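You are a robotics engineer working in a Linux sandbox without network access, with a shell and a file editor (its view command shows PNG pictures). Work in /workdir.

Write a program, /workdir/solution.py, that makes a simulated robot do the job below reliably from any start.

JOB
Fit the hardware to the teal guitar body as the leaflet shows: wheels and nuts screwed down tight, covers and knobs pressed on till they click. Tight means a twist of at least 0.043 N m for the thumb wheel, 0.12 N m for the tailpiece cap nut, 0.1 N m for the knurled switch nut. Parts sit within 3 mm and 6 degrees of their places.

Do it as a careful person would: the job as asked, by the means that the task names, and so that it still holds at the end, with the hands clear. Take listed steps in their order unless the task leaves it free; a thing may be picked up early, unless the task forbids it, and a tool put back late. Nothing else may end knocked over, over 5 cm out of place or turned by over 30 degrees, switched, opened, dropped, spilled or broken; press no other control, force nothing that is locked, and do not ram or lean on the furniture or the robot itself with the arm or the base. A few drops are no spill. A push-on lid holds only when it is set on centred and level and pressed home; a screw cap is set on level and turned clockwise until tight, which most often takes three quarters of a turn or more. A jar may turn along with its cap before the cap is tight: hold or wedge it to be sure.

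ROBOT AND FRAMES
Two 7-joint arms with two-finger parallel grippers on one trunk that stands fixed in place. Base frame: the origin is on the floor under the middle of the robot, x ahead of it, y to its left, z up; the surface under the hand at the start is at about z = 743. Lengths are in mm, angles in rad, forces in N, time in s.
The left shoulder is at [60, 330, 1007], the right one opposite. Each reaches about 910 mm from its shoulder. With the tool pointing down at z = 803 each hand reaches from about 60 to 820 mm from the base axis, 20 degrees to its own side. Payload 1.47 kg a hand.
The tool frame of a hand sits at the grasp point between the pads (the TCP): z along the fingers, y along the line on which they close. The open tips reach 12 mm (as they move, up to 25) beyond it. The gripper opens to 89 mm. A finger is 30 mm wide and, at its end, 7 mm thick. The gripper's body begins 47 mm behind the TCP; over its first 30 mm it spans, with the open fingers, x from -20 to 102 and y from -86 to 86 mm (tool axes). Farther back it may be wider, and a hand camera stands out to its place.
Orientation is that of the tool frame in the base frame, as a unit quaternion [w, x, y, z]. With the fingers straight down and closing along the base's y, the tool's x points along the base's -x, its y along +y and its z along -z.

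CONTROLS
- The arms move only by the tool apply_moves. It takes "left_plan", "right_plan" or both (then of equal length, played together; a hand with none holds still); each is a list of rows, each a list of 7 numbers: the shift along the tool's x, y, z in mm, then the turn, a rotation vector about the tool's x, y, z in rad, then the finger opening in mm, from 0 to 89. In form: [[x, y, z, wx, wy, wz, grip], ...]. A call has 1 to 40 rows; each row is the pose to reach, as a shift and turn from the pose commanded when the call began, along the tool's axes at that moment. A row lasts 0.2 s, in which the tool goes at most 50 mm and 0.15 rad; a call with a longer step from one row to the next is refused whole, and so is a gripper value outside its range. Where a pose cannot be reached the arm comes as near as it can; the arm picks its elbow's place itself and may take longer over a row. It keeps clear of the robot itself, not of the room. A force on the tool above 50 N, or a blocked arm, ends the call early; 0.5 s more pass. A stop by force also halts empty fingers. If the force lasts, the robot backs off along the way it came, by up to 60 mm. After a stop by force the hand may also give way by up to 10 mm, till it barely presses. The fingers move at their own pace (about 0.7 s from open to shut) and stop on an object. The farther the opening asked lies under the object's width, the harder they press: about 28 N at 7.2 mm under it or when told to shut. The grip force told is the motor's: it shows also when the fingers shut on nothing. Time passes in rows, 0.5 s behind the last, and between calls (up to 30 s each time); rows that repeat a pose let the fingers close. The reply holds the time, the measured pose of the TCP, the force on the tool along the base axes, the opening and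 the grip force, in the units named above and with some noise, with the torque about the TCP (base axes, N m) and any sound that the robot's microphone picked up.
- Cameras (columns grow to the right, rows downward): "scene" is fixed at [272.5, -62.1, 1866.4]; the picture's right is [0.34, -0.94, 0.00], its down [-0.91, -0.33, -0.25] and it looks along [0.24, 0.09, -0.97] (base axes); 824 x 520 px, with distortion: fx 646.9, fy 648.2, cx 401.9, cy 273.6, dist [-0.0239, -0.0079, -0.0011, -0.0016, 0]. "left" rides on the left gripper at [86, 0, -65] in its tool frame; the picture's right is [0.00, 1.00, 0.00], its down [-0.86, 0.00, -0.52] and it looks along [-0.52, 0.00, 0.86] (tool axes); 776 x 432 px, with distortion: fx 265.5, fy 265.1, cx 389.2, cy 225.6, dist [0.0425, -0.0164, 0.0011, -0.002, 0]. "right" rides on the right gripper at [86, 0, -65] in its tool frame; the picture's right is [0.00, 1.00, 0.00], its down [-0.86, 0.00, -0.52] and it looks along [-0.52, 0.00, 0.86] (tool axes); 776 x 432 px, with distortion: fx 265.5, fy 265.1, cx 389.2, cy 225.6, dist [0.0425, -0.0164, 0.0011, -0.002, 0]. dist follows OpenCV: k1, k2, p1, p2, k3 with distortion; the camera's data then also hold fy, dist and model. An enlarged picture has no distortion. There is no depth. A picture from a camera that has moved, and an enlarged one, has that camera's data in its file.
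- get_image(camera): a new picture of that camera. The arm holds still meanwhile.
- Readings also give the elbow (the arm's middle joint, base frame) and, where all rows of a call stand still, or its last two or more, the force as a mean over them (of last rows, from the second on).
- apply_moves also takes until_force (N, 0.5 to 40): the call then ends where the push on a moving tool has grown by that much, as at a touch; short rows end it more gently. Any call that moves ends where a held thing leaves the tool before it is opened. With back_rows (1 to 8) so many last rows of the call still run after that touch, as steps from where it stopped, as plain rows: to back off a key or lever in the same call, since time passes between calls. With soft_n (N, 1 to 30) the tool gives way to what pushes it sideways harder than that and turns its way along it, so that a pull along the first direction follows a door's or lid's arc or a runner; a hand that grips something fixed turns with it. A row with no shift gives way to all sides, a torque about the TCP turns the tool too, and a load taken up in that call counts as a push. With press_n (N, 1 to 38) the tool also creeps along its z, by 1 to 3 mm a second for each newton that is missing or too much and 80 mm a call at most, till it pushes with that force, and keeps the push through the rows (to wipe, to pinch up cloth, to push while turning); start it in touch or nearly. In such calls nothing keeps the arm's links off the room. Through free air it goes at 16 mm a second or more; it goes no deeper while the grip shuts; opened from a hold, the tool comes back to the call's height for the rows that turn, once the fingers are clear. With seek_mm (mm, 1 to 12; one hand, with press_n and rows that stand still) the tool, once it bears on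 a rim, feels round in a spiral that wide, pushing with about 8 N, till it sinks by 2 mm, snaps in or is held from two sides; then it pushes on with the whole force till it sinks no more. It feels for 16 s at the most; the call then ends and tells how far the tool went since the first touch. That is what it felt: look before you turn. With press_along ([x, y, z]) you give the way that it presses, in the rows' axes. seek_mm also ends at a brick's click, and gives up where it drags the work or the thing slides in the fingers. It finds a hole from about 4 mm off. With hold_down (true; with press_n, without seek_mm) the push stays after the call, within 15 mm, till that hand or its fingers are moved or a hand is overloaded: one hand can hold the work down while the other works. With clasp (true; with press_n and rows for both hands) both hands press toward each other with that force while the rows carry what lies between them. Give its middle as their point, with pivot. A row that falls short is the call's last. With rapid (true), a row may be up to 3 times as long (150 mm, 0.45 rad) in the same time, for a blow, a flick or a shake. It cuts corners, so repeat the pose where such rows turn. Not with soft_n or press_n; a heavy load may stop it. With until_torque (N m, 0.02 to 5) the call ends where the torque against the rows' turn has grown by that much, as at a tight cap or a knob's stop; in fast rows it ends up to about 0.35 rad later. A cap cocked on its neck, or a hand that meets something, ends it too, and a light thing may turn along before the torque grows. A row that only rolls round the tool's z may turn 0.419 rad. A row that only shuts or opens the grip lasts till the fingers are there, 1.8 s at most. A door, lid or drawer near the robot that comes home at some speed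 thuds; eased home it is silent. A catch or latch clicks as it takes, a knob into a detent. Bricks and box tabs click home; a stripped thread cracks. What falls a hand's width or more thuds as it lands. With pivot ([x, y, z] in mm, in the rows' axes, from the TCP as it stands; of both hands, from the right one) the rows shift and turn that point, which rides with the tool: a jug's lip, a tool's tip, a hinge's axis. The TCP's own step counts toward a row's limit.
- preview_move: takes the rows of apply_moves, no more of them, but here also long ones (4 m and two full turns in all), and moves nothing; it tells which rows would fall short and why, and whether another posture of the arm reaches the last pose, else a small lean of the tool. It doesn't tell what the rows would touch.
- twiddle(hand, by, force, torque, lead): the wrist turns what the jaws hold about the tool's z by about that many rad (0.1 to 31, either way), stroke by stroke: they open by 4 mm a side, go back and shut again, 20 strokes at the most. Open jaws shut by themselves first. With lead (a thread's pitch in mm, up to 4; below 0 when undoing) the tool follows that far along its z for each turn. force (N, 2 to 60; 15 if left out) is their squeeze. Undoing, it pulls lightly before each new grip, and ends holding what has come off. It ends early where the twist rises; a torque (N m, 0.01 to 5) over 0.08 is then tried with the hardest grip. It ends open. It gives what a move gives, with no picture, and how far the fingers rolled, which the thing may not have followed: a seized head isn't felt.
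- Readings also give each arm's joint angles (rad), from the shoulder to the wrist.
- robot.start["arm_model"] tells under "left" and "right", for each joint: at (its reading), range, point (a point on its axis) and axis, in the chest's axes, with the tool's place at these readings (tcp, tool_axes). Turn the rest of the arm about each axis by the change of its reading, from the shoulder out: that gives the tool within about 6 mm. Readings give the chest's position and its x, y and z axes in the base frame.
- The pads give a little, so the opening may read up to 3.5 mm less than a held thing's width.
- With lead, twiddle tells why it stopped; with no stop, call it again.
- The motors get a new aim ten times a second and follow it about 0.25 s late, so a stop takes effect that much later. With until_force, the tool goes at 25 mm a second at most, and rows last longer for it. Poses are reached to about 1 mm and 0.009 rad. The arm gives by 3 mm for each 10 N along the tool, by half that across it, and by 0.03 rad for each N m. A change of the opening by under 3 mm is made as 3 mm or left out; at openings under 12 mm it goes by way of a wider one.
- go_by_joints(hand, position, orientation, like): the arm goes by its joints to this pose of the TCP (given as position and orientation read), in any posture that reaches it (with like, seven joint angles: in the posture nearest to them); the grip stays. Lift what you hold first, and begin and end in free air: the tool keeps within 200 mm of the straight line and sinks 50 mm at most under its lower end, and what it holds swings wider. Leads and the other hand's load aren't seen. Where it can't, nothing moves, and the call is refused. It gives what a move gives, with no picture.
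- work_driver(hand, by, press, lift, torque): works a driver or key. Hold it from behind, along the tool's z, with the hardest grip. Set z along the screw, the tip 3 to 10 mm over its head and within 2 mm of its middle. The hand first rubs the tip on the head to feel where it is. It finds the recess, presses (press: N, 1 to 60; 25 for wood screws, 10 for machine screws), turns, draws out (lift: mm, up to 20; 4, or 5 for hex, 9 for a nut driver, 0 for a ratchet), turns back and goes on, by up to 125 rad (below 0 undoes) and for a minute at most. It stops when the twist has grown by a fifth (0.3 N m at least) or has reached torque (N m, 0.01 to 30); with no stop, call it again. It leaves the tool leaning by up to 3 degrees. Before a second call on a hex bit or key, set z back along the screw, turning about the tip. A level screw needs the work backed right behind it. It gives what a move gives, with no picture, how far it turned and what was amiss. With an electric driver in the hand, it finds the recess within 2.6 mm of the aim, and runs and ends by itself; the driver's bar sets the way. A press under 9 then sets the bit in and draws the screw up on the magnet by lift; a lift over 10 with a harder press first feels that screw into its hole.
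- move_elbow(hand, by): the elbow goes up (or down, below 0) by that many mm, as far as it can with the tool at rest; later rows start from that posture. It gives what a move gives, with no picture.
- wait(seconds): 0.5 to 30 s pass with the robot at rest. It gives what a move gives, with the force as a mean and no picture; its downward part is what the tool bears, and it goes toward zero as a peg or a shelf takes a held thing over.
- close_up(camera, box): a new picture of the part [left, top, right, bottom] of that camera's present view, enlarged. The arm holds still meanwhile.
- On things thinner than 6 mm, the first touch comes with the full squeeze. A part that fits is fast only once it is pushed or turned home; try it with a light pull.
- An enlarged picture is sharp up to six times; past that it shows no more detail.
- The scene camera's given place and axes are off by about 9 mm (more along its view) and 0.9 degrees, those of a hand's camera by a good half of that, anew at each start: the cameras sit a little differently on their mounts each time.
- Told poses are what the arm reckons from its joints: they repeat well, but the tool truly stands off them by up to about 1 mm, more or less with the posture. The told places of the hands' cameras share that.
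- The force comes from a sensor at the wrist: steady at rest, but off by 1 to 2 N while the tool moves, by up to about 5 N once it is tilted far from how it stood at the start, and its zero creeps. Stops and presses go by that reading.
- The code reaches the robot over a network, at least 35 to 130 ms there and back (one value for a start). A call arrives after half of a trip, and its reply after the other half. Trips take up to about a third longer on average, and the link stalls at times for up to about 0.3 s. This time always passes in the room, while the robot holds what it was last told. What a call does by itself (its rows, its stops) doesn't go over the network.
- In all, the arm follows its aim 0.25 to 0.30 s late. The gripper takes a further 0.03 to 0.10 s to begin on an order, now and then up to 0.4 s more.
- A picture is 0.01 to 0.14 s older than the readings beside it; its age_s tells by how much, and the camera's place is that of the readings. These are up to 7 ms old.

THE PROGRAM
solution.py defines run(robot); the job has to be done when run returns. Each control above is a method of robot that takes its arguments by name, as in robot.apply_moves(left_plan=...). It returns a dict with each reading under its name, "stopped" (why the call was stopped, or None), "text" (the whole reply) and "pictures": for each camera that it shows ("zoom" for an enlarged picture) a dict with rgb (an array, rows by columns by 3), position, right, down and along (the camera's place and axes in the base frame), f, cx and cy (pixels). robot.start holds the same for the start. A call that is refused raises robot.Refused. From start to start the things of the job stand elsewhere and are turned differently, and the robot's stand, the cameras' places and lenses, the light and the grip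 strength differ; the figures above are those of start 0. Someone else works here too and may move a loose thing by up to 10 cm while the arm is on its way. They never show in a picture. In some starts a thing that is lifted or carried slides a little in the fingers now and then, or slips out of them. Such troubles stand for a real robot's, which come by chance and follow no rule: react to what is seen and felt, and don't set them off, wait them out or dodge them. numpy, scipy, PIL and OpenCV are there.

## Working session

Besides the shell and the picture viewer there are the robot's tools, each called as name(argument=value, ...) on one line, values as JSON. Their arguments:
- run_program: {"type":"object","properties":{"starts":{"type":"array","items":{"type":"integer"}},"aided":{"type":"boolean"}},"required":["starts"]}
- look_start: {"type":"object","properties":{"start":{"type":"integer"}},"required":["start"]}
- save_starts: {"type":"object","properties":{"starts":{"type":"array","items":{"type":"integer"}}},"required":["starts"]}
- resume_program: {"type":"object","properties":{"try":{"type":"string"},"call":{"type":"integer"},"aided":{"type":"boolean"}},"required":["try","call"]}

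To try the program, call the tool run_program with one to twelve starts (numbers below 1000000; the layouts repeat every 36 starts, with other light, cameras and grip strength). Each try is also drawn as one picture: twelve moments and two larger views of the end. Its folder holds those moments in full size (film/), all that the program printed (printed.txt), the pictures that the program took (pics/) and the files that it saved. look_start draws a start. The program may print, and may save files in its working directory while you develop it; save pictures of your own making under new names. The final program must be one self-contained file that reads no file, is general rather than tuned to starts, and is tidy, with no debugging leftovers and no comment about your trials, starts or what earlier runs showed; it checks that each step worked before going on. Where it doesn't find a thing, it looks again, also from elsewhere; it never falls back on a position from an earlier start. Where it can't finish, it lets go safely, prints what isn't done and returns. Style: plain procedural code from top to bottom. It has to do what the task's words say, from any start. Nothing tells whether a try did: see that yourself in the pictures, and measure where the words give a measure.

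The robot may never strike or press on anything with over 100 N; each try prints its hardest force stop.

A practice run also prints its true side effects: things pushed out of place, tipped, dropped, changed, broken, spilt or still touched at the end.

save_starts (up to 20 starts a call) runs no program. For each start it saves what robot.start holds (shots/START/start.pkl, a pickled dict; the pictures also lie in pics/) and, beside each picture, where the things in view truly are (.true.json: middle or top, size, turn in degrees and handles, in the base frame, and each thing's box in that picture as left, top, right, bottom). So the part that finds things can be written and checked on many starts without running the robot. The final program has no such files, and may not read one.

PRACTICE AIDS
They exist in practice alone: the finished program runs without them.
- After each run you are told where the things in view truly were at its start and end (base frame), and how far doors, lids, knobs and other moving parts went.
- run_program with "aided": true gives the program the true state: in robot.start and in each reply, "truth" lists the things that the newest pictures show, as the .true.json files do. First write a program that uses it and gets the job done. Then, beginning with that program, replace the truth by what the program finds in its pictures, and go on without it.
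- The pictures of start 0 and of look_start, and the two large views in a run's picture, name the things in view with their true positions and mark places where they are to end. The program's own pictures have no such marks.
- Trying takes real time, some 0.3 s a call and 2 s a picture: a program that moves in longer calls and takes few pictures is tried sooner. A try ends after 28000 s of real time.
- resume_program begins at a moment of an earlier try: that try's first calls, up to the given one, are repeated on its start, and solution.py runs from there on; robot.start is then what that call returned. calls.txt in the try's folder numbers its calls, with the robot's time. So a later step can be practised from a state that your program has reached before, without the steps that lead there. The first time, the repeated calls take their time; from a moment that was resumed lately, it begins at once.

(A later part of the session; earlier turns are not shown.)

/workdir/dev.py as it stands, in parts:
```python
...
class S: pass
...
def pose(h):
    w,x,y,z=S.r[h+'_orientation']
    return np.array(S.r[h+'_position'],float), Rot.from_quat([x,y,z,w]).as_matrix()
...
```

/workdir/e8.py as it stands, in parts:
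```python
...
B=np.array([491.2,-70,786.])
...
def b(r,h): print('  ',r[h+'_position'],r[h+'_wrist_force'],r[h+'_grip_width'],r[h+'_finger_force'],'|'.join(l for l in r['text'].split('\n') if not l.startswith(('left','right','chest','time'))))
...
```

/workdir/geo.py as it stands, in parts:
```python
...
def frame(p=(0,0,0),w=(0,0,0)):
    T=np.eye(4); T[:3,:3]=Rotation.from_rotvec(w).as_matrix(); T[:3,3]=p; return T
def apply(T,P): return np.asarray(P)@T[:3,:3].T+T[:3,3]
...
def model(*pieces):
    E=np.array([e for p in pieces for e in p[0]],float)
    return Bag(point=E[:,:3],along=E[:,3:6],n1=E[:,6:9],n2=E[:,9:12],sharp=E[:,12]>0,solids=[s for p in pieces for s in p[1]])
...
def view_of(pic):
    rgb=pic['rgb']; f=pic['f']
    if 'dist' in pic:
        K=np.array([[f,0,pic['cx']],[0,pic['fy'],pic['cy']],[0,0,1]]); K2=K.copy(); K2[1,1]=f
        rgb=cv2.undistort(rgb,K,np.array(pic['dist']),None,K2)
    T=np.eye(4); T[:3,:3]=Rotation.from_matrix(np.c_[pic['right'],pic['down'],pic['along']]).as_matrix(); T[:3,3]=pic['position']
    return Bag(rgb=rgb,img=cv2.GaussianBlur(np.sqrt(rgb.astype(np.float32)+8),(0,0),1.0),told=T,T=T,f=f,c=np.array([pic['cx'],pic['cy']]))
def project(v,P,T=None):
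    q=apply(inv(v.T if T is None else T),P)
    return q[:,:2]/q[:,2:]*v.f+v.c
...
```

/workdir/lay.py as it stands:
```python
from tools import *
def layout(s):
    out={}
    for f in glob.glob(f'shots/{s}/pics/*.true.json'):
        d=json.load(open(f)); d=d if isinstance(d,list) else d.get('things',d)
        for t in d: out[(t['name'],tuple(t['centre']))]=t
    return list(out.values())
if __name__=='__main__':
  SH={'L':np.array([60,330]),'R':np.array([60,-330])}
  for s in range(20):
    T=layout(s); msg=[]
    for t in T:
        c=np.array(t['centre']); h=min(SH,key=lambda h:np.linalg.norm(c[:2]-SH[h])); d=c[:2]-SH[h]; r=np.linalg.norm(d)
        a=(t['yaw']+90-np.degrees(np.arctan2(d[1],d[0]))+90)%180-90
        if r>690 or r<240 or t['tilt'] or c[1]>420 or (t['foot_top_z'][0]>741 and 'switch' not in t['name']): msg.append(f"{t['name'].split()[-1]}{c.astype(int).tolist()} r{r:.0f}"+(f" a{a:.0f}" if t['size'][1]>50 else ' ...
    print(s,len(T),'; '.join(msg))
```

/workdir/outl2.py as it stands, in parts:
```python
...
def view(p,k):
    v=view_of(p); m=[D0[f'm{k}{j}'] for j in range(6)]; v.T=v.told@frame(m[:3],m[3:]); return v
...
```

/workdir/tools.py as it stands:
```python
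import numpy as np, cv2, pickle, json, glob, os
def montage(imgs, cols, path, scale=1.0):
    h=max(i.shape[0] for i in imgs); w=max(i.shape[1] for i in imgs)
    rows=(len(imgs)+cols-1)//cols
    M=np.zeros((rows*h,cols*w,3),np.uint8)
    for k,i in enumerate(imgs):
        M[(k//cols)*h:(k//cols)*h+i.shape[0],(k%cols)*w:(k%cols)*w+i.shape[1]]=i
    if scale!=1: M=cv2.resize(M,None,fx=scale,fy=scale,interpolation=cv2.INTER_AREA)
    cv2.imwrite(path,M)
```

View /workdir/tmp/a.png

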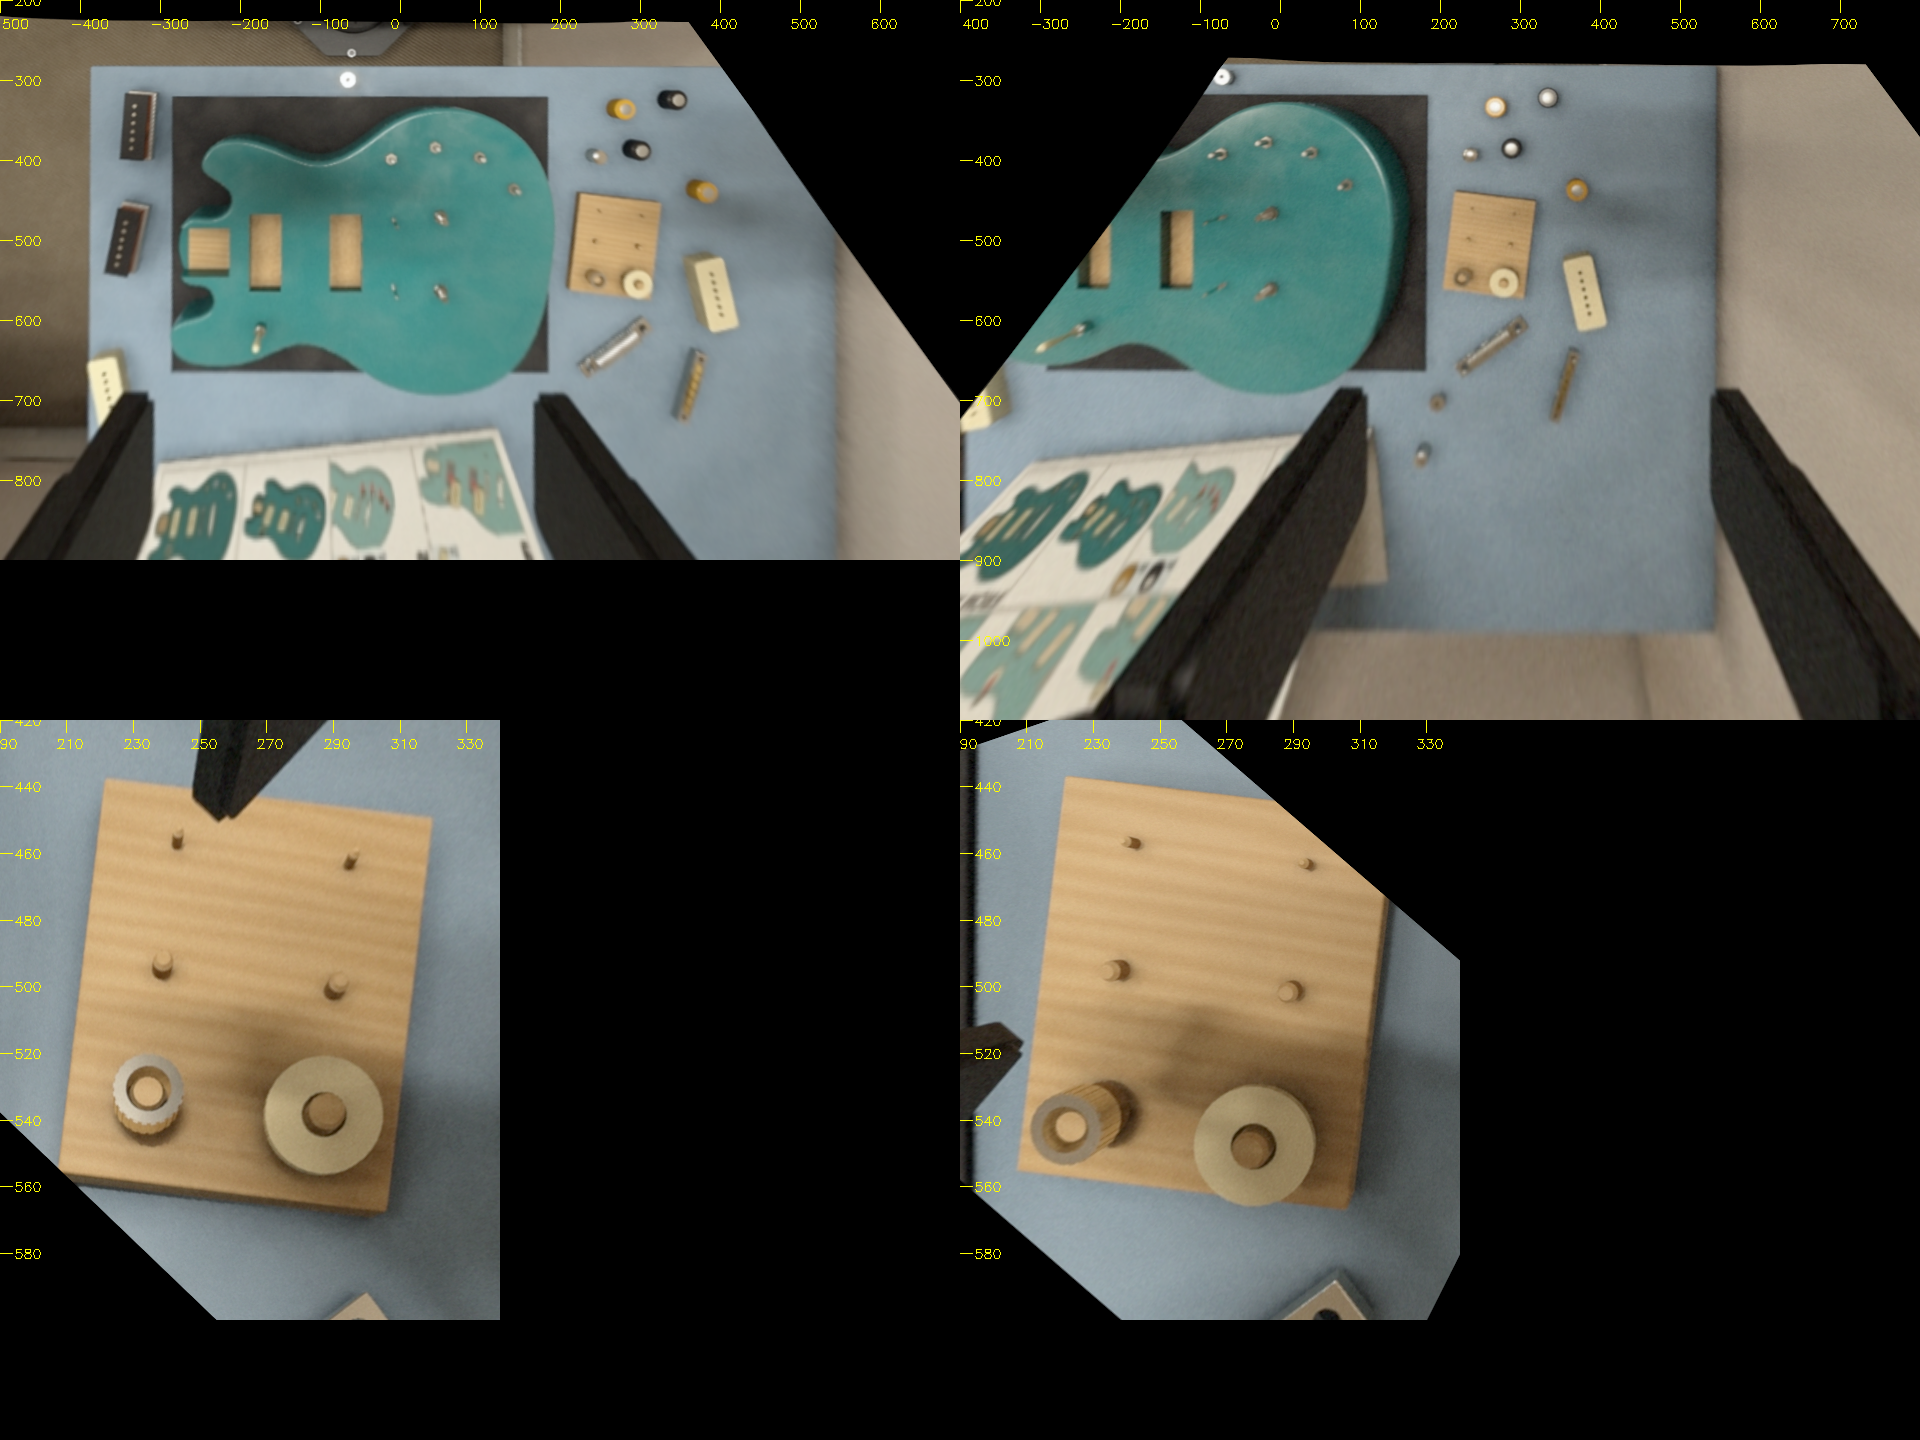

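View /workdir/tmp/b.png

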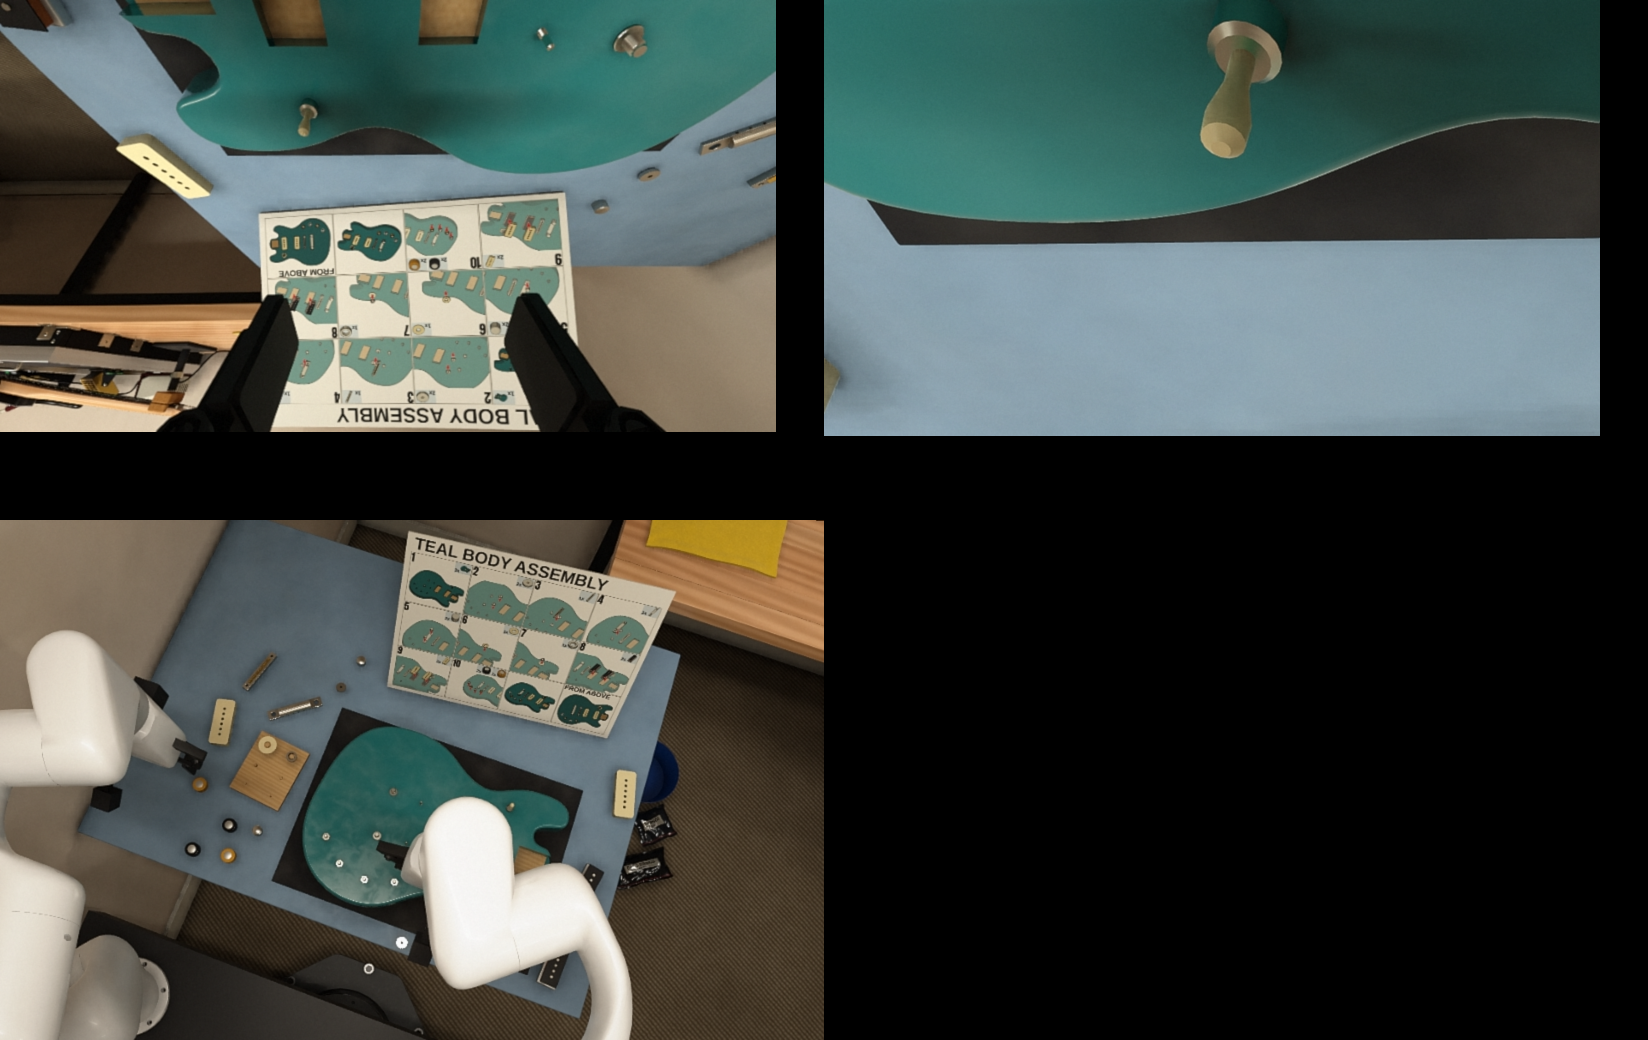

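```bash
cd /workdir
python3 - <<'EOF'
from outl2 import *
s=pickle.load(open('shots/0/start.pkl','rb')); p=s['pictures']['scene']
v=view_of(p)
L=pickle.load(open('runs/006_start0/log.pkl','rb')); w=view(L[55],'r')
def res(x):
    T=frame([x[0],x[1],741],[0,0,x[2]]); W,H,a=x[3:6]
    C=apply(T,[[0,W/2,x[6]],[0,-W/2,x[6]],[H*np.sin(a),W/2,x[6]+H*np.cos(a)],[H*np.sin(a),-W/2,x[6]+H*np.cos(a)]])
    K=np.array([[p['f'],0,p['cx']],[0,p['fy'],p['cy']],[0,0,1]])
    uv=cv2.undistortPoints(np.array([[388,165.5],[607.5,217.5],[408,11.5],[676,71.5]])[:,None],K,np.array(p['dist']),None,np.array([[p['f'],0,p['cx']],[0,p['f'],p['cy']],[0,0,1]]))[:,0]
    q=L[55];K=np.array([[q['f'],0,q['cx']],[0,q['fy'],q['cy']],[0,0,1]])
    uv2=cv2.undistortPoints(np.array([[564,192.5],[260,214],[579.5,431]],float)[:,None],K,np.array(q['dist']),None,K)[:,0]
    return np.r_[(project(v,C,v.T@frame(x[7:10],x[10:13]))-uv).ravel(),(project(w,C[:2])-uv2[:2]).ravel(),x[7:10]/9,x[10:13]/.015,x[6]/2,(project(w,C[2:3])-uv2[2:]).ravel()*.3]
s=least_squares(res,[757,-86,.1,420,297,.6,0,0,0,0,0,0,0]); print(s.x.round(3),s.fun.round(1))
EOF
```

```text
[ 7.57053e+02 -8.79030e+01  1.01000e-01  4.23323e+02  3.01052e+02
  5.13000e-01  2.32100e+00  2.98400e+00  2.25500e+00 -1.17520e+01
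 -3.00000e-03  8.00000e-03  5.00000e-03] [-0.6  0.2  0.2  0.   0.1 -0.1  0.3 -0.  -0.7  0.   0.4 -0.6  0.3  0.3
 -1.3 -0.2  0.5  0.4  1.2  1.3 -0.9]
```

```bash
cd /workdir && python3 -c "
from tools import *
L=pickle.load(open('runs/008_start0/log.pkl','rb'))
print([(i,p['tag']) for i,p in enumerate(L)]); p=L[0]; print({k:p[k] for k in p if k not in('rgb','r')})
g=lambda p:(255*(p['rgb'][:,:,::-1]/255.)**.55).astype(np.uint8)
montage([g(L[i])[::-1,::-1] for i in (0,1,4,5,6,7)],3,'tmp/b.png',.75)
"
```

```text
[(0, 'side'), (1, 'side'), (2, 'side'), (3, 'side'), (4, 'side'), (5, 'side'), (6, 'side'), (7, 'side'), (8, 'side'), (9, 'side'), (10, 'side'), (11, 'side'), (12, 'tip'), (13, 'tip'), (14, 'tip'), (15, 'tip'), (16, 'tip'), (17, 'tip'), (18, 'tip'), (19, 'tip')]
{'position': array([ 449.9, -230.2,  888.7]), 'right': array([-1.e+00,  2.e-04, -2.e-04]), 'down': array([-1.0e-04, -4.3e-03,  1.0e+00]), 'along': array([2.0e-04, 1.0e+00, 4.3e-03]), 'f': 265.5, 'cx': 389.2, 'cy': 225.6, 'fy': 265.1, 'dist': array([ 0.0425, -0.0164,  0.0011, -0.002 ,  0.    ]), 'model': 'radial', 'age_s': 0.044, 'tag': 'side'}
```

View /workdir/tmp/b.png

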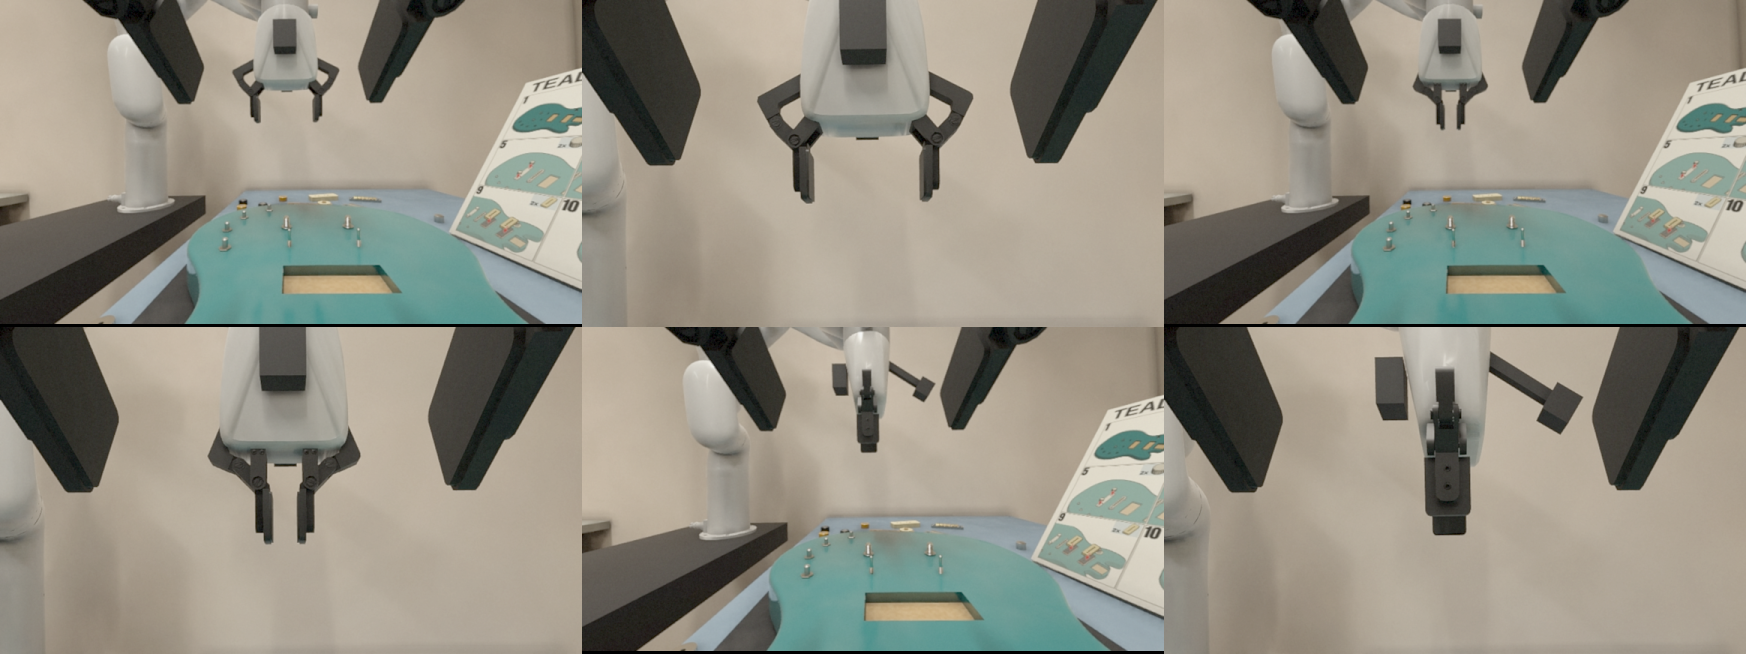

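```bash
cd /workdir && cat > p1.py <<'EOF'
"""Fit the hardware to the teal guitar body, in the leaflet's order.

Every thing is a small edge model. The hand cameras find it by matching that model, first in a
picture flattened onto the table, then in close-ups. Poses are 4 x 4 matrices; mm, rad, N.
"""
from types import SimpleNamespace as Bag

import cv2
import numpy as np
from numpy.linalg import inv, norm
from scipy import fft
from scipy.spatial.transform import Rotation

UP = np.array([0.0, 0.0, 1.0])


# ---------------------------------------------------------------- geometry

def unit(v):
    return v / np.maximum(norm(v, axis=-1, keepdims=True), 1e-12)


def wrap(angle):
    return (angle + np.pi) % (2 * np.pi) - np.pi


def frame(place=(0, 0, 0), turn=(0, 0, 0)):
    T = np.eye(4)
    T[:3, :3] = Rotation.from_rotvec(turn).as_matrix()
    T[:3, 3] = place
    return T


def level(place, yaw=0.0):
    return frame(place, (0, 0, yaw))


def shifted(T, by):
    return frame(by) @ T


def apply(T, points):
    return np.asarray(points, float) @ T[:3, :3].T + T[:3, 3]


def turn_of(R):
    return Rotation.from_matrix(R[:3, :3]).as_rotvec()


def yaw_of(T):
    return np.arctan2(-T[0, 1], T[1, 1])


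def tilt_of(T):
    return np.arccos(min(1.0, abs(T[2, 2])))


def apart(A, B):
    """Distance between two poses, seen from above."""
    return norm(A[:2, 3] - B[:2, 3])


def circle(radius=1.0, corners=32):
    a = np.arange(corners) * 2 * np.pi / corners
    return radius * np.c_[np.cos(a), np.sin(a)]


def oblong(length, width, corner=0.0):
    out = []
    for k, (sx, sy) in enumerate([(1, 1), (-1, 1), (-1, -1), (1, -1)]):
        for a in (k + np.linspace(0, 1, 5 if corner else 1)) * np.pi / 2:
            out.append([sx * (length / 2 - corner) + corner * np.cos(a),
                        sy * (width / 2 - corner) + corner * np.sin(a)])
    return np.array(out)


# ---------------------------------------------------------------- edge models
# A shape has edge samples (point, direction, the normals of the two faces that meet there, and
# whether the edge is a crease or shows only as a silhouette) and convex solids that hide things.

def samples(a, b, face1, face2, crease, spacing):
    n = max(1, round(norm(b - a) / spacing))
    return [[*(a + (b - a) * (i + 0.5) / n), *unit(b - a), *face1, *face2, crease] for i in range(n)]


def loft(outline, levels, at=(0, 0), rims=None, spacing=2.0):
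    """An outline swept upward through (scale, z) levels; rims lists the levels with a clear edge."""
    rings = [np.c_[outline * scale + at, np.full(len(outline), z)] for scale, z in levels]
    n = len(outline)
    edges, solids, faces = [], [], [np.tile(-UP, (n, 1))]
    for low, high in zip(rings, rings[1:]):
        side = unit(np.cross(np.roll(low, -1, 0) - low, high - low))
        faces.append(side)
        solids.append(np.r_[np.c_[side, (side * low).sum(1)], [[0, 0, 1, high[0, 2]], [0, 0, -1, -low[0, 2]]]])
        for i in range(n):
            edges += samples(low[i], high[i], side[i - 1], side[i], False, spacing)
    faces.append(np.tile(UP, (n, 1)))
    for k in range(len(rings)) if rims is None else rims:
        for i in range(n):
            edges += samples(rings[k][i], rings[k][(i + 1) % n], faces[k][i], faces[k + 1][i], True, spacing)
    return Bag(edges=np.array(edges), solids=solids)


def turned(levels, at=(0, 0), rims=None):
    return loft(circle(corners=32 if levels[0][0] > 5 else 16), levels, at, rims)


def block(length, width, bottom, top, at=(0, 0), corner=0.0, rims=None, spacing=2.0):
    return loft(oblong(length, width, corner), [(1, bottom), (1, top)], at, rims, spacing)


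def mark(outline, z, at=(0, 0), spacing=2.0):
    """A line drawn on a level face, or the mouth of a hole in it."""
    ring = np.c_[outline + at, np.full(len(outline), z)]
    edges = [e for a, b in zip(ring, np.roll(ring, -1, 0)) for e in samples(a, b, UP, UP, True, spacing)]
    return Bag(edges=np.array(edges), solids=[])


def hole(radius, z, at=(0, 0)):
    return mark(circle(radius, 32 if radius > 5 else 16), z, at)


def joined(*shapes):
    return Bag(edges=np.concatenate([s.edges for s in shapes]), solids=[p for s in shapes for p in s.solids])


def carried(shape, T):
    edges = shape.edges.copy()
    edges[:, :12] = (edges[:, :12].reshape(-1, 4, 3) @ T[:3, :3].T).reshape(-1, 12)
    edges[:, :3] += T[:3, 3]
    normals = [s[:, :3] @ T[:3, :3].T for s in shape.solids]
    return Bag(edges=edges, solids=[np.c_[n, s[:, 3] + n @ T[:3, 3]] for n, s in zip(normals, shape.solids)])


# ---------------------------------------------------------------- the things of the job
# A part's origin is the middle of its underside, with x along its length.

STRINGS = np.arange(6) - 2.5
KNOB = joined(turned([(12.5, 0), (12.45, 12.4), (10.2, 14.1)], rims=(0, 1)), hole(7.05, 14.1))
PARTS = {
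    "thumb wheel": Bag(
        length=19, width=19, height=7, face=7,
        shape=joined(turned([(9.3, 3), (9.3, 7)]), hole(2.2, 7))),
    "saddle bridge": Bag(
        length=88, width=13, height=11.5, face=9.5,
        shape=joined(block(87.6, 12.8, 0, 8.8), hole(2.57, 8.8, (-37, 0)), hole(2.57, 8.8, (37, 0)),
                     *[block(9.3, 4.4, 8.8, 11.1, (10.25 * k, 0), rims=(1,)) for k in STRINGS])),
    "tailpiece": Bag(
        length=102, width=18, height=12, face=4.8,
        shape=joined(block(101.9, 17.9, 0, 4.8), hole(4.65, 4.8, (-41, 0)), hole(4.65, 4.8, (41, 0)),
                     Bag(edges=np.zeros((0, 13)), solids=block(61, 12, 4.8, 10.5).solids))),
    "cap nut": Bag(
        length=17, width=17, height=15, face=13,
        shape=turned([(8.4, 0), (8.5, 13)])),
    "switch ring": Bag(
        length=33, width=33, height=1.7, face=1.7,
        shape=joined(turned([(16.55, 0), (16.55, 1.7)], rims=(1,)), hole(6.38, 1.7))),
    "switch nut": Bag(
        length=19.5, width=19.5, height=6.1, face=6.1,
        shape=joined(turned([(9.55, 0), (9.55, 6.1)], rims=(1,)), hole(6.3, 6.1))),
    "pickup": Bag(
        length=85, width=35, height=23, face=21.5,
        shape=joined(Bag(edges=np.zeros((0, 13)), solids=block(84, 34, 0, 8).solids),
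                     block(80.1, 29, 19.7, 20.7, rims=(1,)), *[hole(2.35, 23, (10 * k, 0)) for k in STRINGS])),
    "cover": Bag(
        length=86, width=35.2, height=14, face=14,
        shape=joined(block(86, 35.2, 0, 14, corner=5), *[hole(2.44, 14, (10 * k, 0)) for k in STRINGS])),
    "gold knob": Bag(length=25, width=25, height=14.1, face=13.3, shape=KNOB),
    "black knob": Bag(length=25, width=25, height=14.1, face=13.3, shape=KNOB),
}

# The body's origin is the middle of the bridge cavity's mouth, with y toward the tail.
BODY_HEIGHT = 45.4
OUTLINE = np.array([
    (0, 231), (-45, 229), (-89, 220), (-120, 201), (-140, 178), (-153, 150), (-160, 112), (-157, 80),
    (-145, 52), (-127, 25), (-108, -3), (-100, -30), (-104, -58), (-118, -92), (-126, -125), (-120, -148),
    (-104, -161), (-88, -158), (-75, -139), (-60, -129), (-45, -133), (-39, -150), (-37, -172), (-28, -185),
    (0, -188), (28, -185), (37, -172), (41, -153), (52, -147), (68, -152), (77, -172), (84, -193),
    (98, -197), (115, -191), (126, -170), (130, -143), (125, -112), (106, -63), (103, -40), (115, -7),
    (130, 15), (146, 42), (156, 68), (160, 100), (158, 126), (150, 158), (131, 188), (100, 208), (67, 222)], float)
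POSTS = [(-37, 53), (37, 53)]
STUDS = [(-41, 105), (41, 105)]
POTS = [(-72, 186), (-107, 148), (-118, 99), (-105, 50)]
CAVITIES = [(0, 0), (0, -90)]
SWITCH = (82, -94)
FITTINGS = {
    **{at: turned([(2, 0), (2, 6.7), (1.7, 6.9), (1.7, 17.8), (0.7, 19)], at, (0, 2, 3, 4)) for at in POSTS},
    **{at: joined(turned([(7.2, 0), (7.2, 1.6), (6.4, 2.3)], at, (1,)),
                  turned([(4, 2.3), (4, 13.2), (3, 16)], at, (2,))) for at in STUDS},
    **{at: joined(loft(circle(corners=6), [(6.8, 0), (6.8, 1.25), (6.13, 2.3)], at, (1,)),
                  turned([(3, 2.3), (3, 10.3), (1.87, 11.6)], at, (1,))) for at in POTS},
    **{at: mark(oblong(85.9, 35.6), 0, at) for at in CAVITIES},
    SWITCH: joined(turned([(6, 0), (6, 6.8), (4.5, 8.5)], SWITCH, (1, 2)),
                   turned([(2, 8.5), (2, 14), (3.5, 24), (3.5, 28.4), (1.5, 30)], SWITCH, (3,))),
}
NECK_POCKET = mark(oblong(54, 45), 0, (0, -153.5))

MAT = Bag(length=343, width=469, height=3, shape=mark(oblong(343, 469), 3, spacing=8))
BOARD = Bag(length=118, width=98, height=8, shape=mark(oblong(118, 98), 8, spacing=3))
PEGS = [(x, y) for x in (-42, -4.3, 4.3, 42) for y in (-26.3, 26.3)]
LEAFLET = Bag(width=423, height=301, lean=0.51)


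# ---------------------------------------------------------------- the gripper

def tip_reach(opening):
    """How far the finger tips reach beyond the TCP; they swing on 55 mm links."""
    return np.sqrt(55 ** 2 - (opening / 2 - 8.935) ** 2) - 30.04


def gripper_boxes(opening):
    """Boxes (x0, x1, y0, y1, z0, z1) in the tool frame: both fingers first, then hand, camera and wrist."""
    y, tip = opening / 2, tip_reach(opening)
    finger = [(-12.5, 12.5, y, y + 7, tip - 43, tip), (-16, 16, y, y + 7, tip - 43, tip - 2.5),
              (-8, 8, y, y + 13, tip - 43, tip - 9), (-10, 10, y, y + 24, tip - 58, tip - 40),
              (-12, 12, y, y + 42, tip - 100, tip - 56)]
    mirrored = [(x0, x1, -y1, -y0, z0, z1) for x0, x1, y0, y1, z0, z1 in finger]
    return finger + mirrored + [(-26, 26, -48, 48, -120, -47), (-52, -26, -20, 20, -120, -63),
                                (26, 106, -18, 18, -100, -47), (-55, 55, -55, 55, -270, -120)]


def finger_solids(tool, opening):
    """The fingers, a little fat, as they hide things from their hand's camera."""
    boxes = [block(x1 - x0 + 1, y1 - y0 + 0.6, z0, z1 + 0.5, ((x0 + x1) / 2, (y0 + y1) / 2), spacing=99)
             for x0, x1, y0, y1, z0, z1 in gripper_boxes(opening)[:10]]
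    return carried(joined(*boxes), tool).solids
EOF
cat > p2.py <<'EOF'


# ---------------------------------------------------------------- pictures

def view_of(picture, mount=np.eye(4)):
    """A picture made ready for matching. mount corrects the camera's told pose."""
    rgb, f = picture["rgb"], picture["f"]
    if "dist" in picture:
        K = np.array([[f, 0, picture["cx"]], [0, picture["fy"], picture["cy"]], [0, 0, 1]])
        square = K.copy()
        square[1, 1] = f
        rgb = cv2.undistort(rgb, K, np.array(picture["dist"]), None, square)
    told = frame(picture["position"], turn_of(np.c_[picture["right"], picture["down"], picture["along"]]))
    tones = cv2.GaussianBlur(np.sqrt(rgb.astype(np.float32) + 8), (0, 0), 1.0 if f > 400 else 0.7)
    return Bag(rgb=rgb, tones=tones, told=told, camera=told @ mount, f=f, blockers=[],
               centre=np.array([picture["cx"], picture["cy"]]), size=np.array(rgb.shape[1::-1]))


def project(view, points):
    q = apply(inv(view.camera), points)
    return q[..., :2] / np.maximum(q[..., 2:], 1.0) * view.f + view.centre


def in_picture(view, pixels, border=5):
    return ((pixels > border) & (pixels < view.size - border)).all(-1)


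def sample(image, pixels):
    pixels = np.clip(pixels, -9999, 9999).astype(np.float32)
    return cv2.remap(image, pixels[..., 0], pixels[..., 1], cv2.INTER_LINEAR, borderMode=cv2.BORDER_REPLICATE)


def hidden(points, eye, solids):
    out = np.zeros(len(points), bool)
    for planes in solids:
        gap = planes[:, 3] - 0.05 - points @ planes[:, :3].T
        rate = (eye - points) @ planes[:, :3].T
        t = gap / np.where(abs(rate) < 1e-9, 1e-9, rate)
        out |= np.where(rate < 0, t, 0).max(1) < np.where(rate >= 0, t, 1).min(1).clip(max=1)
    return out


def seen_edges(view, shape, T):
    """The edge samples of a shape at T that show in the view, in the shape's own frame."""
    edges, eye = shape.edges, apply(inv(T), view.camera[:3, 3])
    ray = eye - edges[:, :3]
    front1, front2 = (ray * edges[:, 6:9]).sum(1) > 0, (ray * edges[:, 9:12]).sum(1) > 0
    edges = edges[np.where(edges[:, 12] > 0, front1 | front2, front1 ^ front2)]
    edges = edges[in_picture(view, project(view, apply(T, edges[:, :3])))]
    edges = edges[~hidden(edges[:, :3], eye, shape.solids)]
    return edges[~hidden(apply(T, edges[:, :3]), view.camera[:3, 3], view.blockers)]


def upper(edges):
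    """Which samples border a face that looks upward. Those show best, also on bright metal."""
    return np.maximum(edges[:, 8], edges[:, 11]) > 0.4


def outline_in(view, edges, T):
    """Pixels and picture normals of edge samples."""
    pixels = project(view, apply(T, edges[:, :3]))
    along = unit(project(view, apply(T, edges[:, :3] + 0.1 * edges[:, 3:6])) - pixels)
    return pixels, along[:, ::-1] * [1, -1]


def nearest_edges(view, pixels, normals, reach):
    """For each pixel: how far along its normal the likeliest picture edge lies, and a weight for it."""
    steps = np.arange(-reach - 1, reach + 1.01, 0.5)
    line = pixels[:, None] + steps[None, :, None] * normals[:, None]
    sideways = normals[:, None, ::-1] * [1, -1]
    profile = sum(sample(view.tones, line + k * sideways) for k in (-1.5, 0, 1.5)) / 3
    slope, steps = norm(profile[:, 2:] - profile[:, :-2], axis=2), steps[1:-1]
    middle = slope[:, 1:-1]
    peak = (middle >= slope[:, :-2]) & (middle > slope[:, 2:])
    k = np.argmax(peak * np.sqrt(middle) * np.exp(-0.7 * (steps[1:-1] / reach) ** 2), 1) + 1
    i = np.arange(len(pixels))
    a, b, c = slope[i, k - 1], slope[i, k], slope[i, k + 1]
    offset = steps[k] + np.clip(0.25 * (a - c) / np.minimum(a - 2 * b + c, -1e-6), -0.5, 0.5)
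    return offset, np.clip((b * peak[i, k - 1] - 0.1) / 0.25, 0, 1)


def edge_field(tones, blur):
    """Edge direction as a doubled angle (so dark-to-light equals light-to-dark), of length 1 where clear."""
    gx, gy = cv2.Scharr(tones, -1, 1, 0, scale=1 / 32), cv2.Scharr(tones, -1, 0, 1, scale=1 / 32)
    xx, yy, xy = (cv2.GaussianBlur((a * b).sum(2), (0, 0), blur) for a, b in ((gx, gx), (gy, gy), (gx, gy)))
    return ((xx - yy + 2j * xy) / (xx + yy + 0.05 / blur)).astype(np.complex64)


# ---------------------------------------------------------------- matching

def flattened(view, z, box, cell):
    """The picture laid onto the plane at z (rows along x, columns along y), and where it is valid."""
    x, y = np.meshgrid(np.arange(box[0], box[1], cell), np.arange(box[2], box[3], cell), indexing="ij")
    points = np.stack([x, y, np.full(x.shape, z)], -1)
    pixels = project(view, points)
    coarse = points[::4, ::4]
    blocked = hidden(coarse.reshape(-1, 3), view.camera[:3, 3], view.blockers).reshape(coarse.shape[:2])
    blocked = cv2.resize(cv2.dilate(blocked.astype(np.uint8), np.ones((3, 3))), x.shape[::-1])
    return Bag(view=view, z=z, origin=points[0, 0, :2], cell=cell, pixels=pixels,
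               valid=in_picture(view, pixels, 3) & (blocked == 0))


def spectrum_of(flat):
    if not hasattr(flat, "spectrum"):
        field = edge_field(sample(flat.view.tones, flat.pixels), 0.8) * flat.valid
        flat.spectrum = fft.fft2(field, [fft.next_fast_len(n + 40) for n in field.shape])
    return flat.spectrum


def candidates(flat, shape, face, yaws, count, least):
    """Poses at which the shape's upper edges, lying face above the plane, match best."""
    spectrum, eye = spectrum_of(flat), flat.view.camera[:3, 3]
    grow = (eye[2] - flat.z) / (eye[2] - flat.z - face)
    edges = shape.edges[upper(shape.edges) & (abs(shape.edges[:, 2] - face) < 2)]
    rows, columns = flat.valid.shape
    best, best_yaw = np.zeros((rows, columns), np.float32), np.zeros((rows, columns))
    for yaw in yaws:
        spin = np.exp(1j * yaw)
        at = (edges[:, 0] + 1j * edges[:, 1]) * spin * grow / flat.cell
        kernel = np.zeros(spectrum.shape, np.complex64)
        np.add.at(kernel, (np.rint(at.real).astype(int) % kernel.shape[0], np.rint(at.imag).astype(int) % kernel.shape[1]),
                  np.conj((edges[:, 3] + 1j * edges[:, 4]) * spin) ** 2 / len(edges))
        score = fft.ifft2(spectrum * np.conj(fft.fft2(kernel))).real[:rows, :columns]
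        best_yaw[score > best] = yaw
        best = np.maximum(best, score)
    window = 2 * round(6 / flat.cell) + 1
    peaks = np.argwhere((best > least) & (best == cv2.dilate(best, np.ones((window, window)))))
    found = []
    for i, j in sorted(peaks, key=lambda p: -best[p[0], p[1]])[:count]:
        place = eye[:2] + (flat.origin + flat.cell * np.array([i, j]) - eye[:2]) / grow
        found.append((float(best[i, j]), level((*place, flat.z), best_yaw[i, j])))
    return found


def best_of(view, shape, poses, blur):
    """The pose, of many alike, at which the shape's upper edges match the picture best."""
    middle = poses[len(poses) // 2]
    edges = seen_edges(view, shape, middle)
    edges = edges[upper(edges)]
    if len(edges) < 8:
        return middle
    edges = edges[::1 + len(edges) // 150]
    normals = outline_in(view, edges, middle)[1]
    field = edge_field(view.tones, blur)
    pixels = project(view, edges[:, :3] @ poses[:, :3, :3].transpose(0, 2, 1) + poses[:, None, :3, 3])
    inside = in_picture(view, pixels)
    pixels = np.where(inside[..., None], pixels, 0).round().astype(int)
    match = (field[pixels[..., 1], pixels[..., 0]] * (normals[:, 0] - 1j * normals[:, 1]) ** 2).real
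    return poses[np.argmax((match * inside).sum(1))]


def equations(view, edges, T, reach):
    """Picture misfit of the edges, its weights, and its derivatives by T's and the camera's own small motions."""
    pixels, normals = outline_in(view, edges, T)
    offset, weight = nearest_edges(view, pixels, normals, reach)
    to_camera = inv(view.camera) @ T
    q = apply(to_camera, edges[:, :3])
    by_point = np.c_[normals, -(normals * q[:, :2]).sum(1) / q[:, 2]] * view.f / q[:, 2:]
    by_shift = by_point @ to_camera[:3, :3]
    return offset, weight, np.c_[by_shift, np.cross(edges[:, :3], by_shift), -by_point, -np.cross(q, by_point)]


def fit(views, shape, T, slack, reaches, expected=None, mount_slack=None):
    """Settle T on the edges of the views, searching them within each of reaches (mm) in turn.

    slack (mm and rad, in the shape's axes) tells how far T may well lie from expected. With mount_slack the
    camera's mount is settled too, and the views' cameras are corrected.
    """
    expected = T if expected is None else expected
    stiffness = 1 / np.r_[slack, [1e-6] * 6 if mount_slack is None else mount_slack] ** 2
    for k, reach in enumerate(reaches):
        if k % 3 == 0:
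            shown = [seen_edges(view, shape, T) for view in views]
        rows, spreads = [], []
        for view, edges in zip(views, shown):
            if len(edges):
                pixels = max(2.5, reach * view.f / np.median(apply(inv(view.camera) @ T, edges[:, :3])[:, 2]))
                rows.append(equations(view, edges, T, pixels))
                spreads.append(np.full(len(edges), max(0.7, pixels / 5)))
        if not rows:
            break
        offset, weight, slopes = (np.concatenate(column) for column in zip(*rows))
        spread = np.concatenate(spreads)
        strays = [inv(expected) @ T, inv(views[0].told) @ views[0].camera]
        stray = np.concatenate([np.r_[S[:3, 3], turn_of(S)] for S in strays])
        if mount_slack is None:
            stray[6:] = 0
        step = np.zeros(12)
        for width in (4, 3, 2, 1.5, 1, 1, 1):
            w = weight / (1 + ((offset - slopes @ step) / (spread * width)) ** 2) / 2.5 ** 2
            step = np.linalg.solve(slopes.T @ (slopes * w[:, None]) + np.diag(stiffness),
                                   slopes.T @ (w * offset) - stiffness * stray)
        T = T @ frame(step[:3], step[3:6])
        if mount_slack is not None:
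            for view in views:
                view.camera = view.camera @ frame(step[6:9], step[9:])
    return T


def agreement(view, shape, T):
    """The share of the shape's upper edges in view that lie on picture edges, and how many are in view."""
    edges = seen_edges(view, shape, T)
    edges = edges[upper(edges)]
    if len(edges) < 8:
        return 0.0, 0
    pixels, normals = outline_in(view, edges, T)
    tolerance = max(1.0, 0.25 * view.f / norm(view.camera[:3, 3] - T[:3, 3]))
    offset, weight = nearest_edges(view, pixels, normals, 1.5 * tolerance + 1)
    return float(np.mean(weight * (abs(offset) < tolerance))), len(edges)


def colour_at(view, T, points):
    pixels = project(view, apply(T, points))
    return np.median(sample(view.rgb, pixels[None])[0], axis=0).astype(float)
EOF
cat > dv.py <<'EOF'
import pickle, time, sys
from tools import montage
def lite(rgb): return (255*(rgb[:,:,::-1]/255.)**.7).astype(np.uint8).copy()
def draw(v,m,T,img=None,col=(0,255,0)):
    img=lite(v.rgb) if img is None else img
    for u in project(v,apply(T,seen_edges(v,m,T)[:,:3])): cv2.circle(img,(int(u[0]*8),int(u[1]*8)),7,col,-1,cv2.LINE_AA,3)
    return img
def tool_of(r,h):
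    w,x,y,z=r[h+'_orientation']; return frame(r[h+'_position'],Rotation.from_quat([x,y,z,w]).as_rotvec())
EOF
cat > t1.py <<'EOF'
for f in ('p1','p2','dv'): exec(open(f+'.py').read())
from lay import layout
out=[]
BODY=joined(*FITTINGS.values(),NECK_POCKET)
PLAN=joined(*[FITTINGS[c] for c in CAVITIES],NECK_POCKET,mark(OUTLINE,0,spacing=8))
for s in range(20):
    r=pickle.load(open(f'shots/{s}/start.pkl','rb')); t=time.time()
    h='right'; v=view_of(r['pictures'][h]); v.blockers=finger_solids(tool_of(r,h),r[h+'_grip_width'])
    fl=flattened(v,786,(150,850,-450,350),2.5)
    c=candidates(fl,PLAN,0,np.arange(-np.pi,np.pi,.03),3,.1)
    T=fit([v],BODY,c[0][1],[10,10,10,.02,.02,.05],[5,4,3,2,1.5,1])
    fl=flattened(v,T[2,3]-BODY_HEIGHT,(150,850,-450,500),2)
    m=candidates(fl,MAT.shape,3,np.arange(-.3,.3,.01),2,.1); b=candidates(fl,BOARD.shape,8,np.arange(0,np.pi,.04),2,.1)
    print(s,[round(x[0],2) for x in c],T[:3,3].round(1),turn_of(T).round(3),np.round(agreement(v,BODY,T),2),'mat',[round(x[0],2) for x in m],(inv(T)@m[0][1])[:2,3].round(),turn_of(m[0][1])[2].round(2),'board',[round(x[0],2) for x in b],(inv(T)@b[0][1])[:2,3].round(),round(time.time()-t,1))
    im=draw(v,joined(BODY,mark(OUTLINE,0,spacing=8)),T); draw(v,MAT.shape,m[0][1],im,(0,0,255)); draw(v,BOARD.shape,b[0][1],im,(0,0,255)); out.append(im)
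montage(out[:12],3,'tmp/a.png',.8)
EOF
python3 t1.py
```

```text
0 [0.82, 0.44, 0.33] [500.2 -64.7 788.2] [ 0.004 -0.014  0.009] [  0.9 704. ] mat [0.77, 0.59] [ 2. 20.] 0.01 board [0.86, 0.71] [ 14. 335.] 0.7
1 [0.7, 0.43, 0.31] [ 489.2 -121.6  773.3] [0.007 0.001 0.01 ] [  0.92 709.  ] mat [0.81, 0.64] [ 2. 19.] 0.01 board [0.86, 0.64] [-10. 345.] 0.7
2 [0.76, 0.45, 0.29] [ 436.8 -122.7  778.5] [-0.007 -0.003  0.009] [  0.88 705.  ] mat [0.76, 0.62] [ 4. 22.] 0.01 board [0.81, 0.75] [-20. 346.] 0.6
3 [0.81, 0.45, 0.31] [ 541.1 -116.9  784.5] [-0.     0.002  0.014] [  0.89 702.  ] mat [0.77, 0.55] [-0. 20.] 0.01 board [0.87, 0.65] [  1. 331.] 0.6
4 [0.76, 0.44, 0.34] [ 535.5 -113.3  789.3] [ 0.008 -0.032  0.006] [6.90e-01 7.07e+02] mat [0.68, 0.52] [-0. 23.] -0.01 board [0.8, 0.61] [ -1. 343.] 0.6
5 [0.76, 0.46, 0.34] [546.  -64.7 776.5] [0.004 0.002 0.012] [  0.86 703.  ] mat [0.77, 0.57] [ 1. 22.] 0.01 board [0.88, 0.6] [-15. 334.] 0.7
6 [0.83, 0.48, 0.31] [ 440.8 -122.6  784.3] [ 0.001  0.005 -0.002] [  0.87 706.  ] mat [0.76, 0.62] [ 0. 22.] 0.0 board [0.82, 0.74] [-10. 333.] 0.7
7 [0.83, 0.44, 0.31] [486.  -70.2 786. ] [0.011 0.002 0.006] [  0.93 710.  ] mat [0.84, 0.62] [ 1. 21.] 0.0 board [0.86, 0.62] [-15. 331.] 0.7
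8 [0.82, 0.43, 0.31] [ 493.7 -125.7  785.8] [-0.009 -0.008  0.003] [  0.9 707. ] mat [0.78, 0.58] [ 1. 20.] 0.0 board [0.88, 0.61] [-10. 322.] 0.7
9 [0.82, 0.43, 0.31] [497.  -25.9 780.3] [-0.001 -0.001  0.001] [  0.91 706.  ] mat [0.83, 0.62] [ 2. 22.] 0.0 board [0.88, 0.66] [ -6. 335.] 0.7
10 [0.81, 0.45, 0.33] [498.5 -70.5 779.5] [-0.004 -0.002 -0.   ] [  0.91 708.  ] mat [0.78, 0.6] [ 0. 20.] 0.0 board [0.89, 0.63] [ -8. 332.] 0.7
11 [0.79, 0.46, 0.28] [ 439.6 -123.9  787.4] [ 0.01   0.    -0.007] [  0.89 710.  ] mat [0.54, 0.48] [33. 19.] 0.0 board [0.88, 0.68] [-23. 347.] 0.7
12 [0.79, 0.46, 0.28] [ 434.9 -120.9  787.5] [ 0.014  0.    -0.001] [  0.86 706.  ] mat [0.51, 0.47] [42. 18.] 0.0 board [0.86, 0.67] [ 22. 347.] 0.7
13 [0.84, 0.45, 0.31] [543.  -24.8 788.4] [-0.007 -0.001  0.001] [  0.9 708. ] mat [0.81, 0.61] [ 2. 23.] 0.0 board [0.89, 0.71] [  4. 335.] 0.7
14 [0.8, 0.44, 0.31] [488.2 -66.9 778.2] [0.007 0.009 0.008] [  0.91 706.  ] mat [0.83, 0.62] [ 1. 22.] 0.01 board [0.84, 0.62] [-20. 350.] 0.7
15 [0.81, 0.46, 0.33] [488.4 -26.  790.2] [-0.004 -0.001 -0.005] [  0.88 705.  ] mat [0.79, 0.58] [ 0. 20.] -0.01 board [0.86, 0.65] [  6. 331.] 0.7
16 [0.74, 0.39, 0.32] [443.6 -72.4 787.9] [ 0.006 -0.007 -0.003] [  0.88 609.  ] mat [0.53, 0.49] [79. 20.] -0.01 board [0.89, 0.65] [-20. 328.] 0.7
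17 [0.78, 0.44, 0.29] [495.2 -75.  778.2] [ 0.    -0.003 -0.007] [  0.89 708.  ] mat [0.78, 0.56] [ 1. 19.] -0.01 board [0.86, 0.62] [ 15. 337.] 0.7
18 [0.79, 0.49, 0.32] [487.9 -67.8 793.6] [ 0.004  0.005 -0.003] [  0.88 707.  ] mat [0.77, 0.56] [ 1. 23.] 0.0 board [0.87, 0.71] [-47. 338.] 0.7
19 [0.75, 0.43, 0.31] [ 547.7 -116.2  776. ] [ 0.006 -0.002  0.009] [  0.91 706.  ] mat [0.76, 0.57] [ 1. 20.] 0.01 board [0.83, 0.61] [ -7. 335.] 0.7
```

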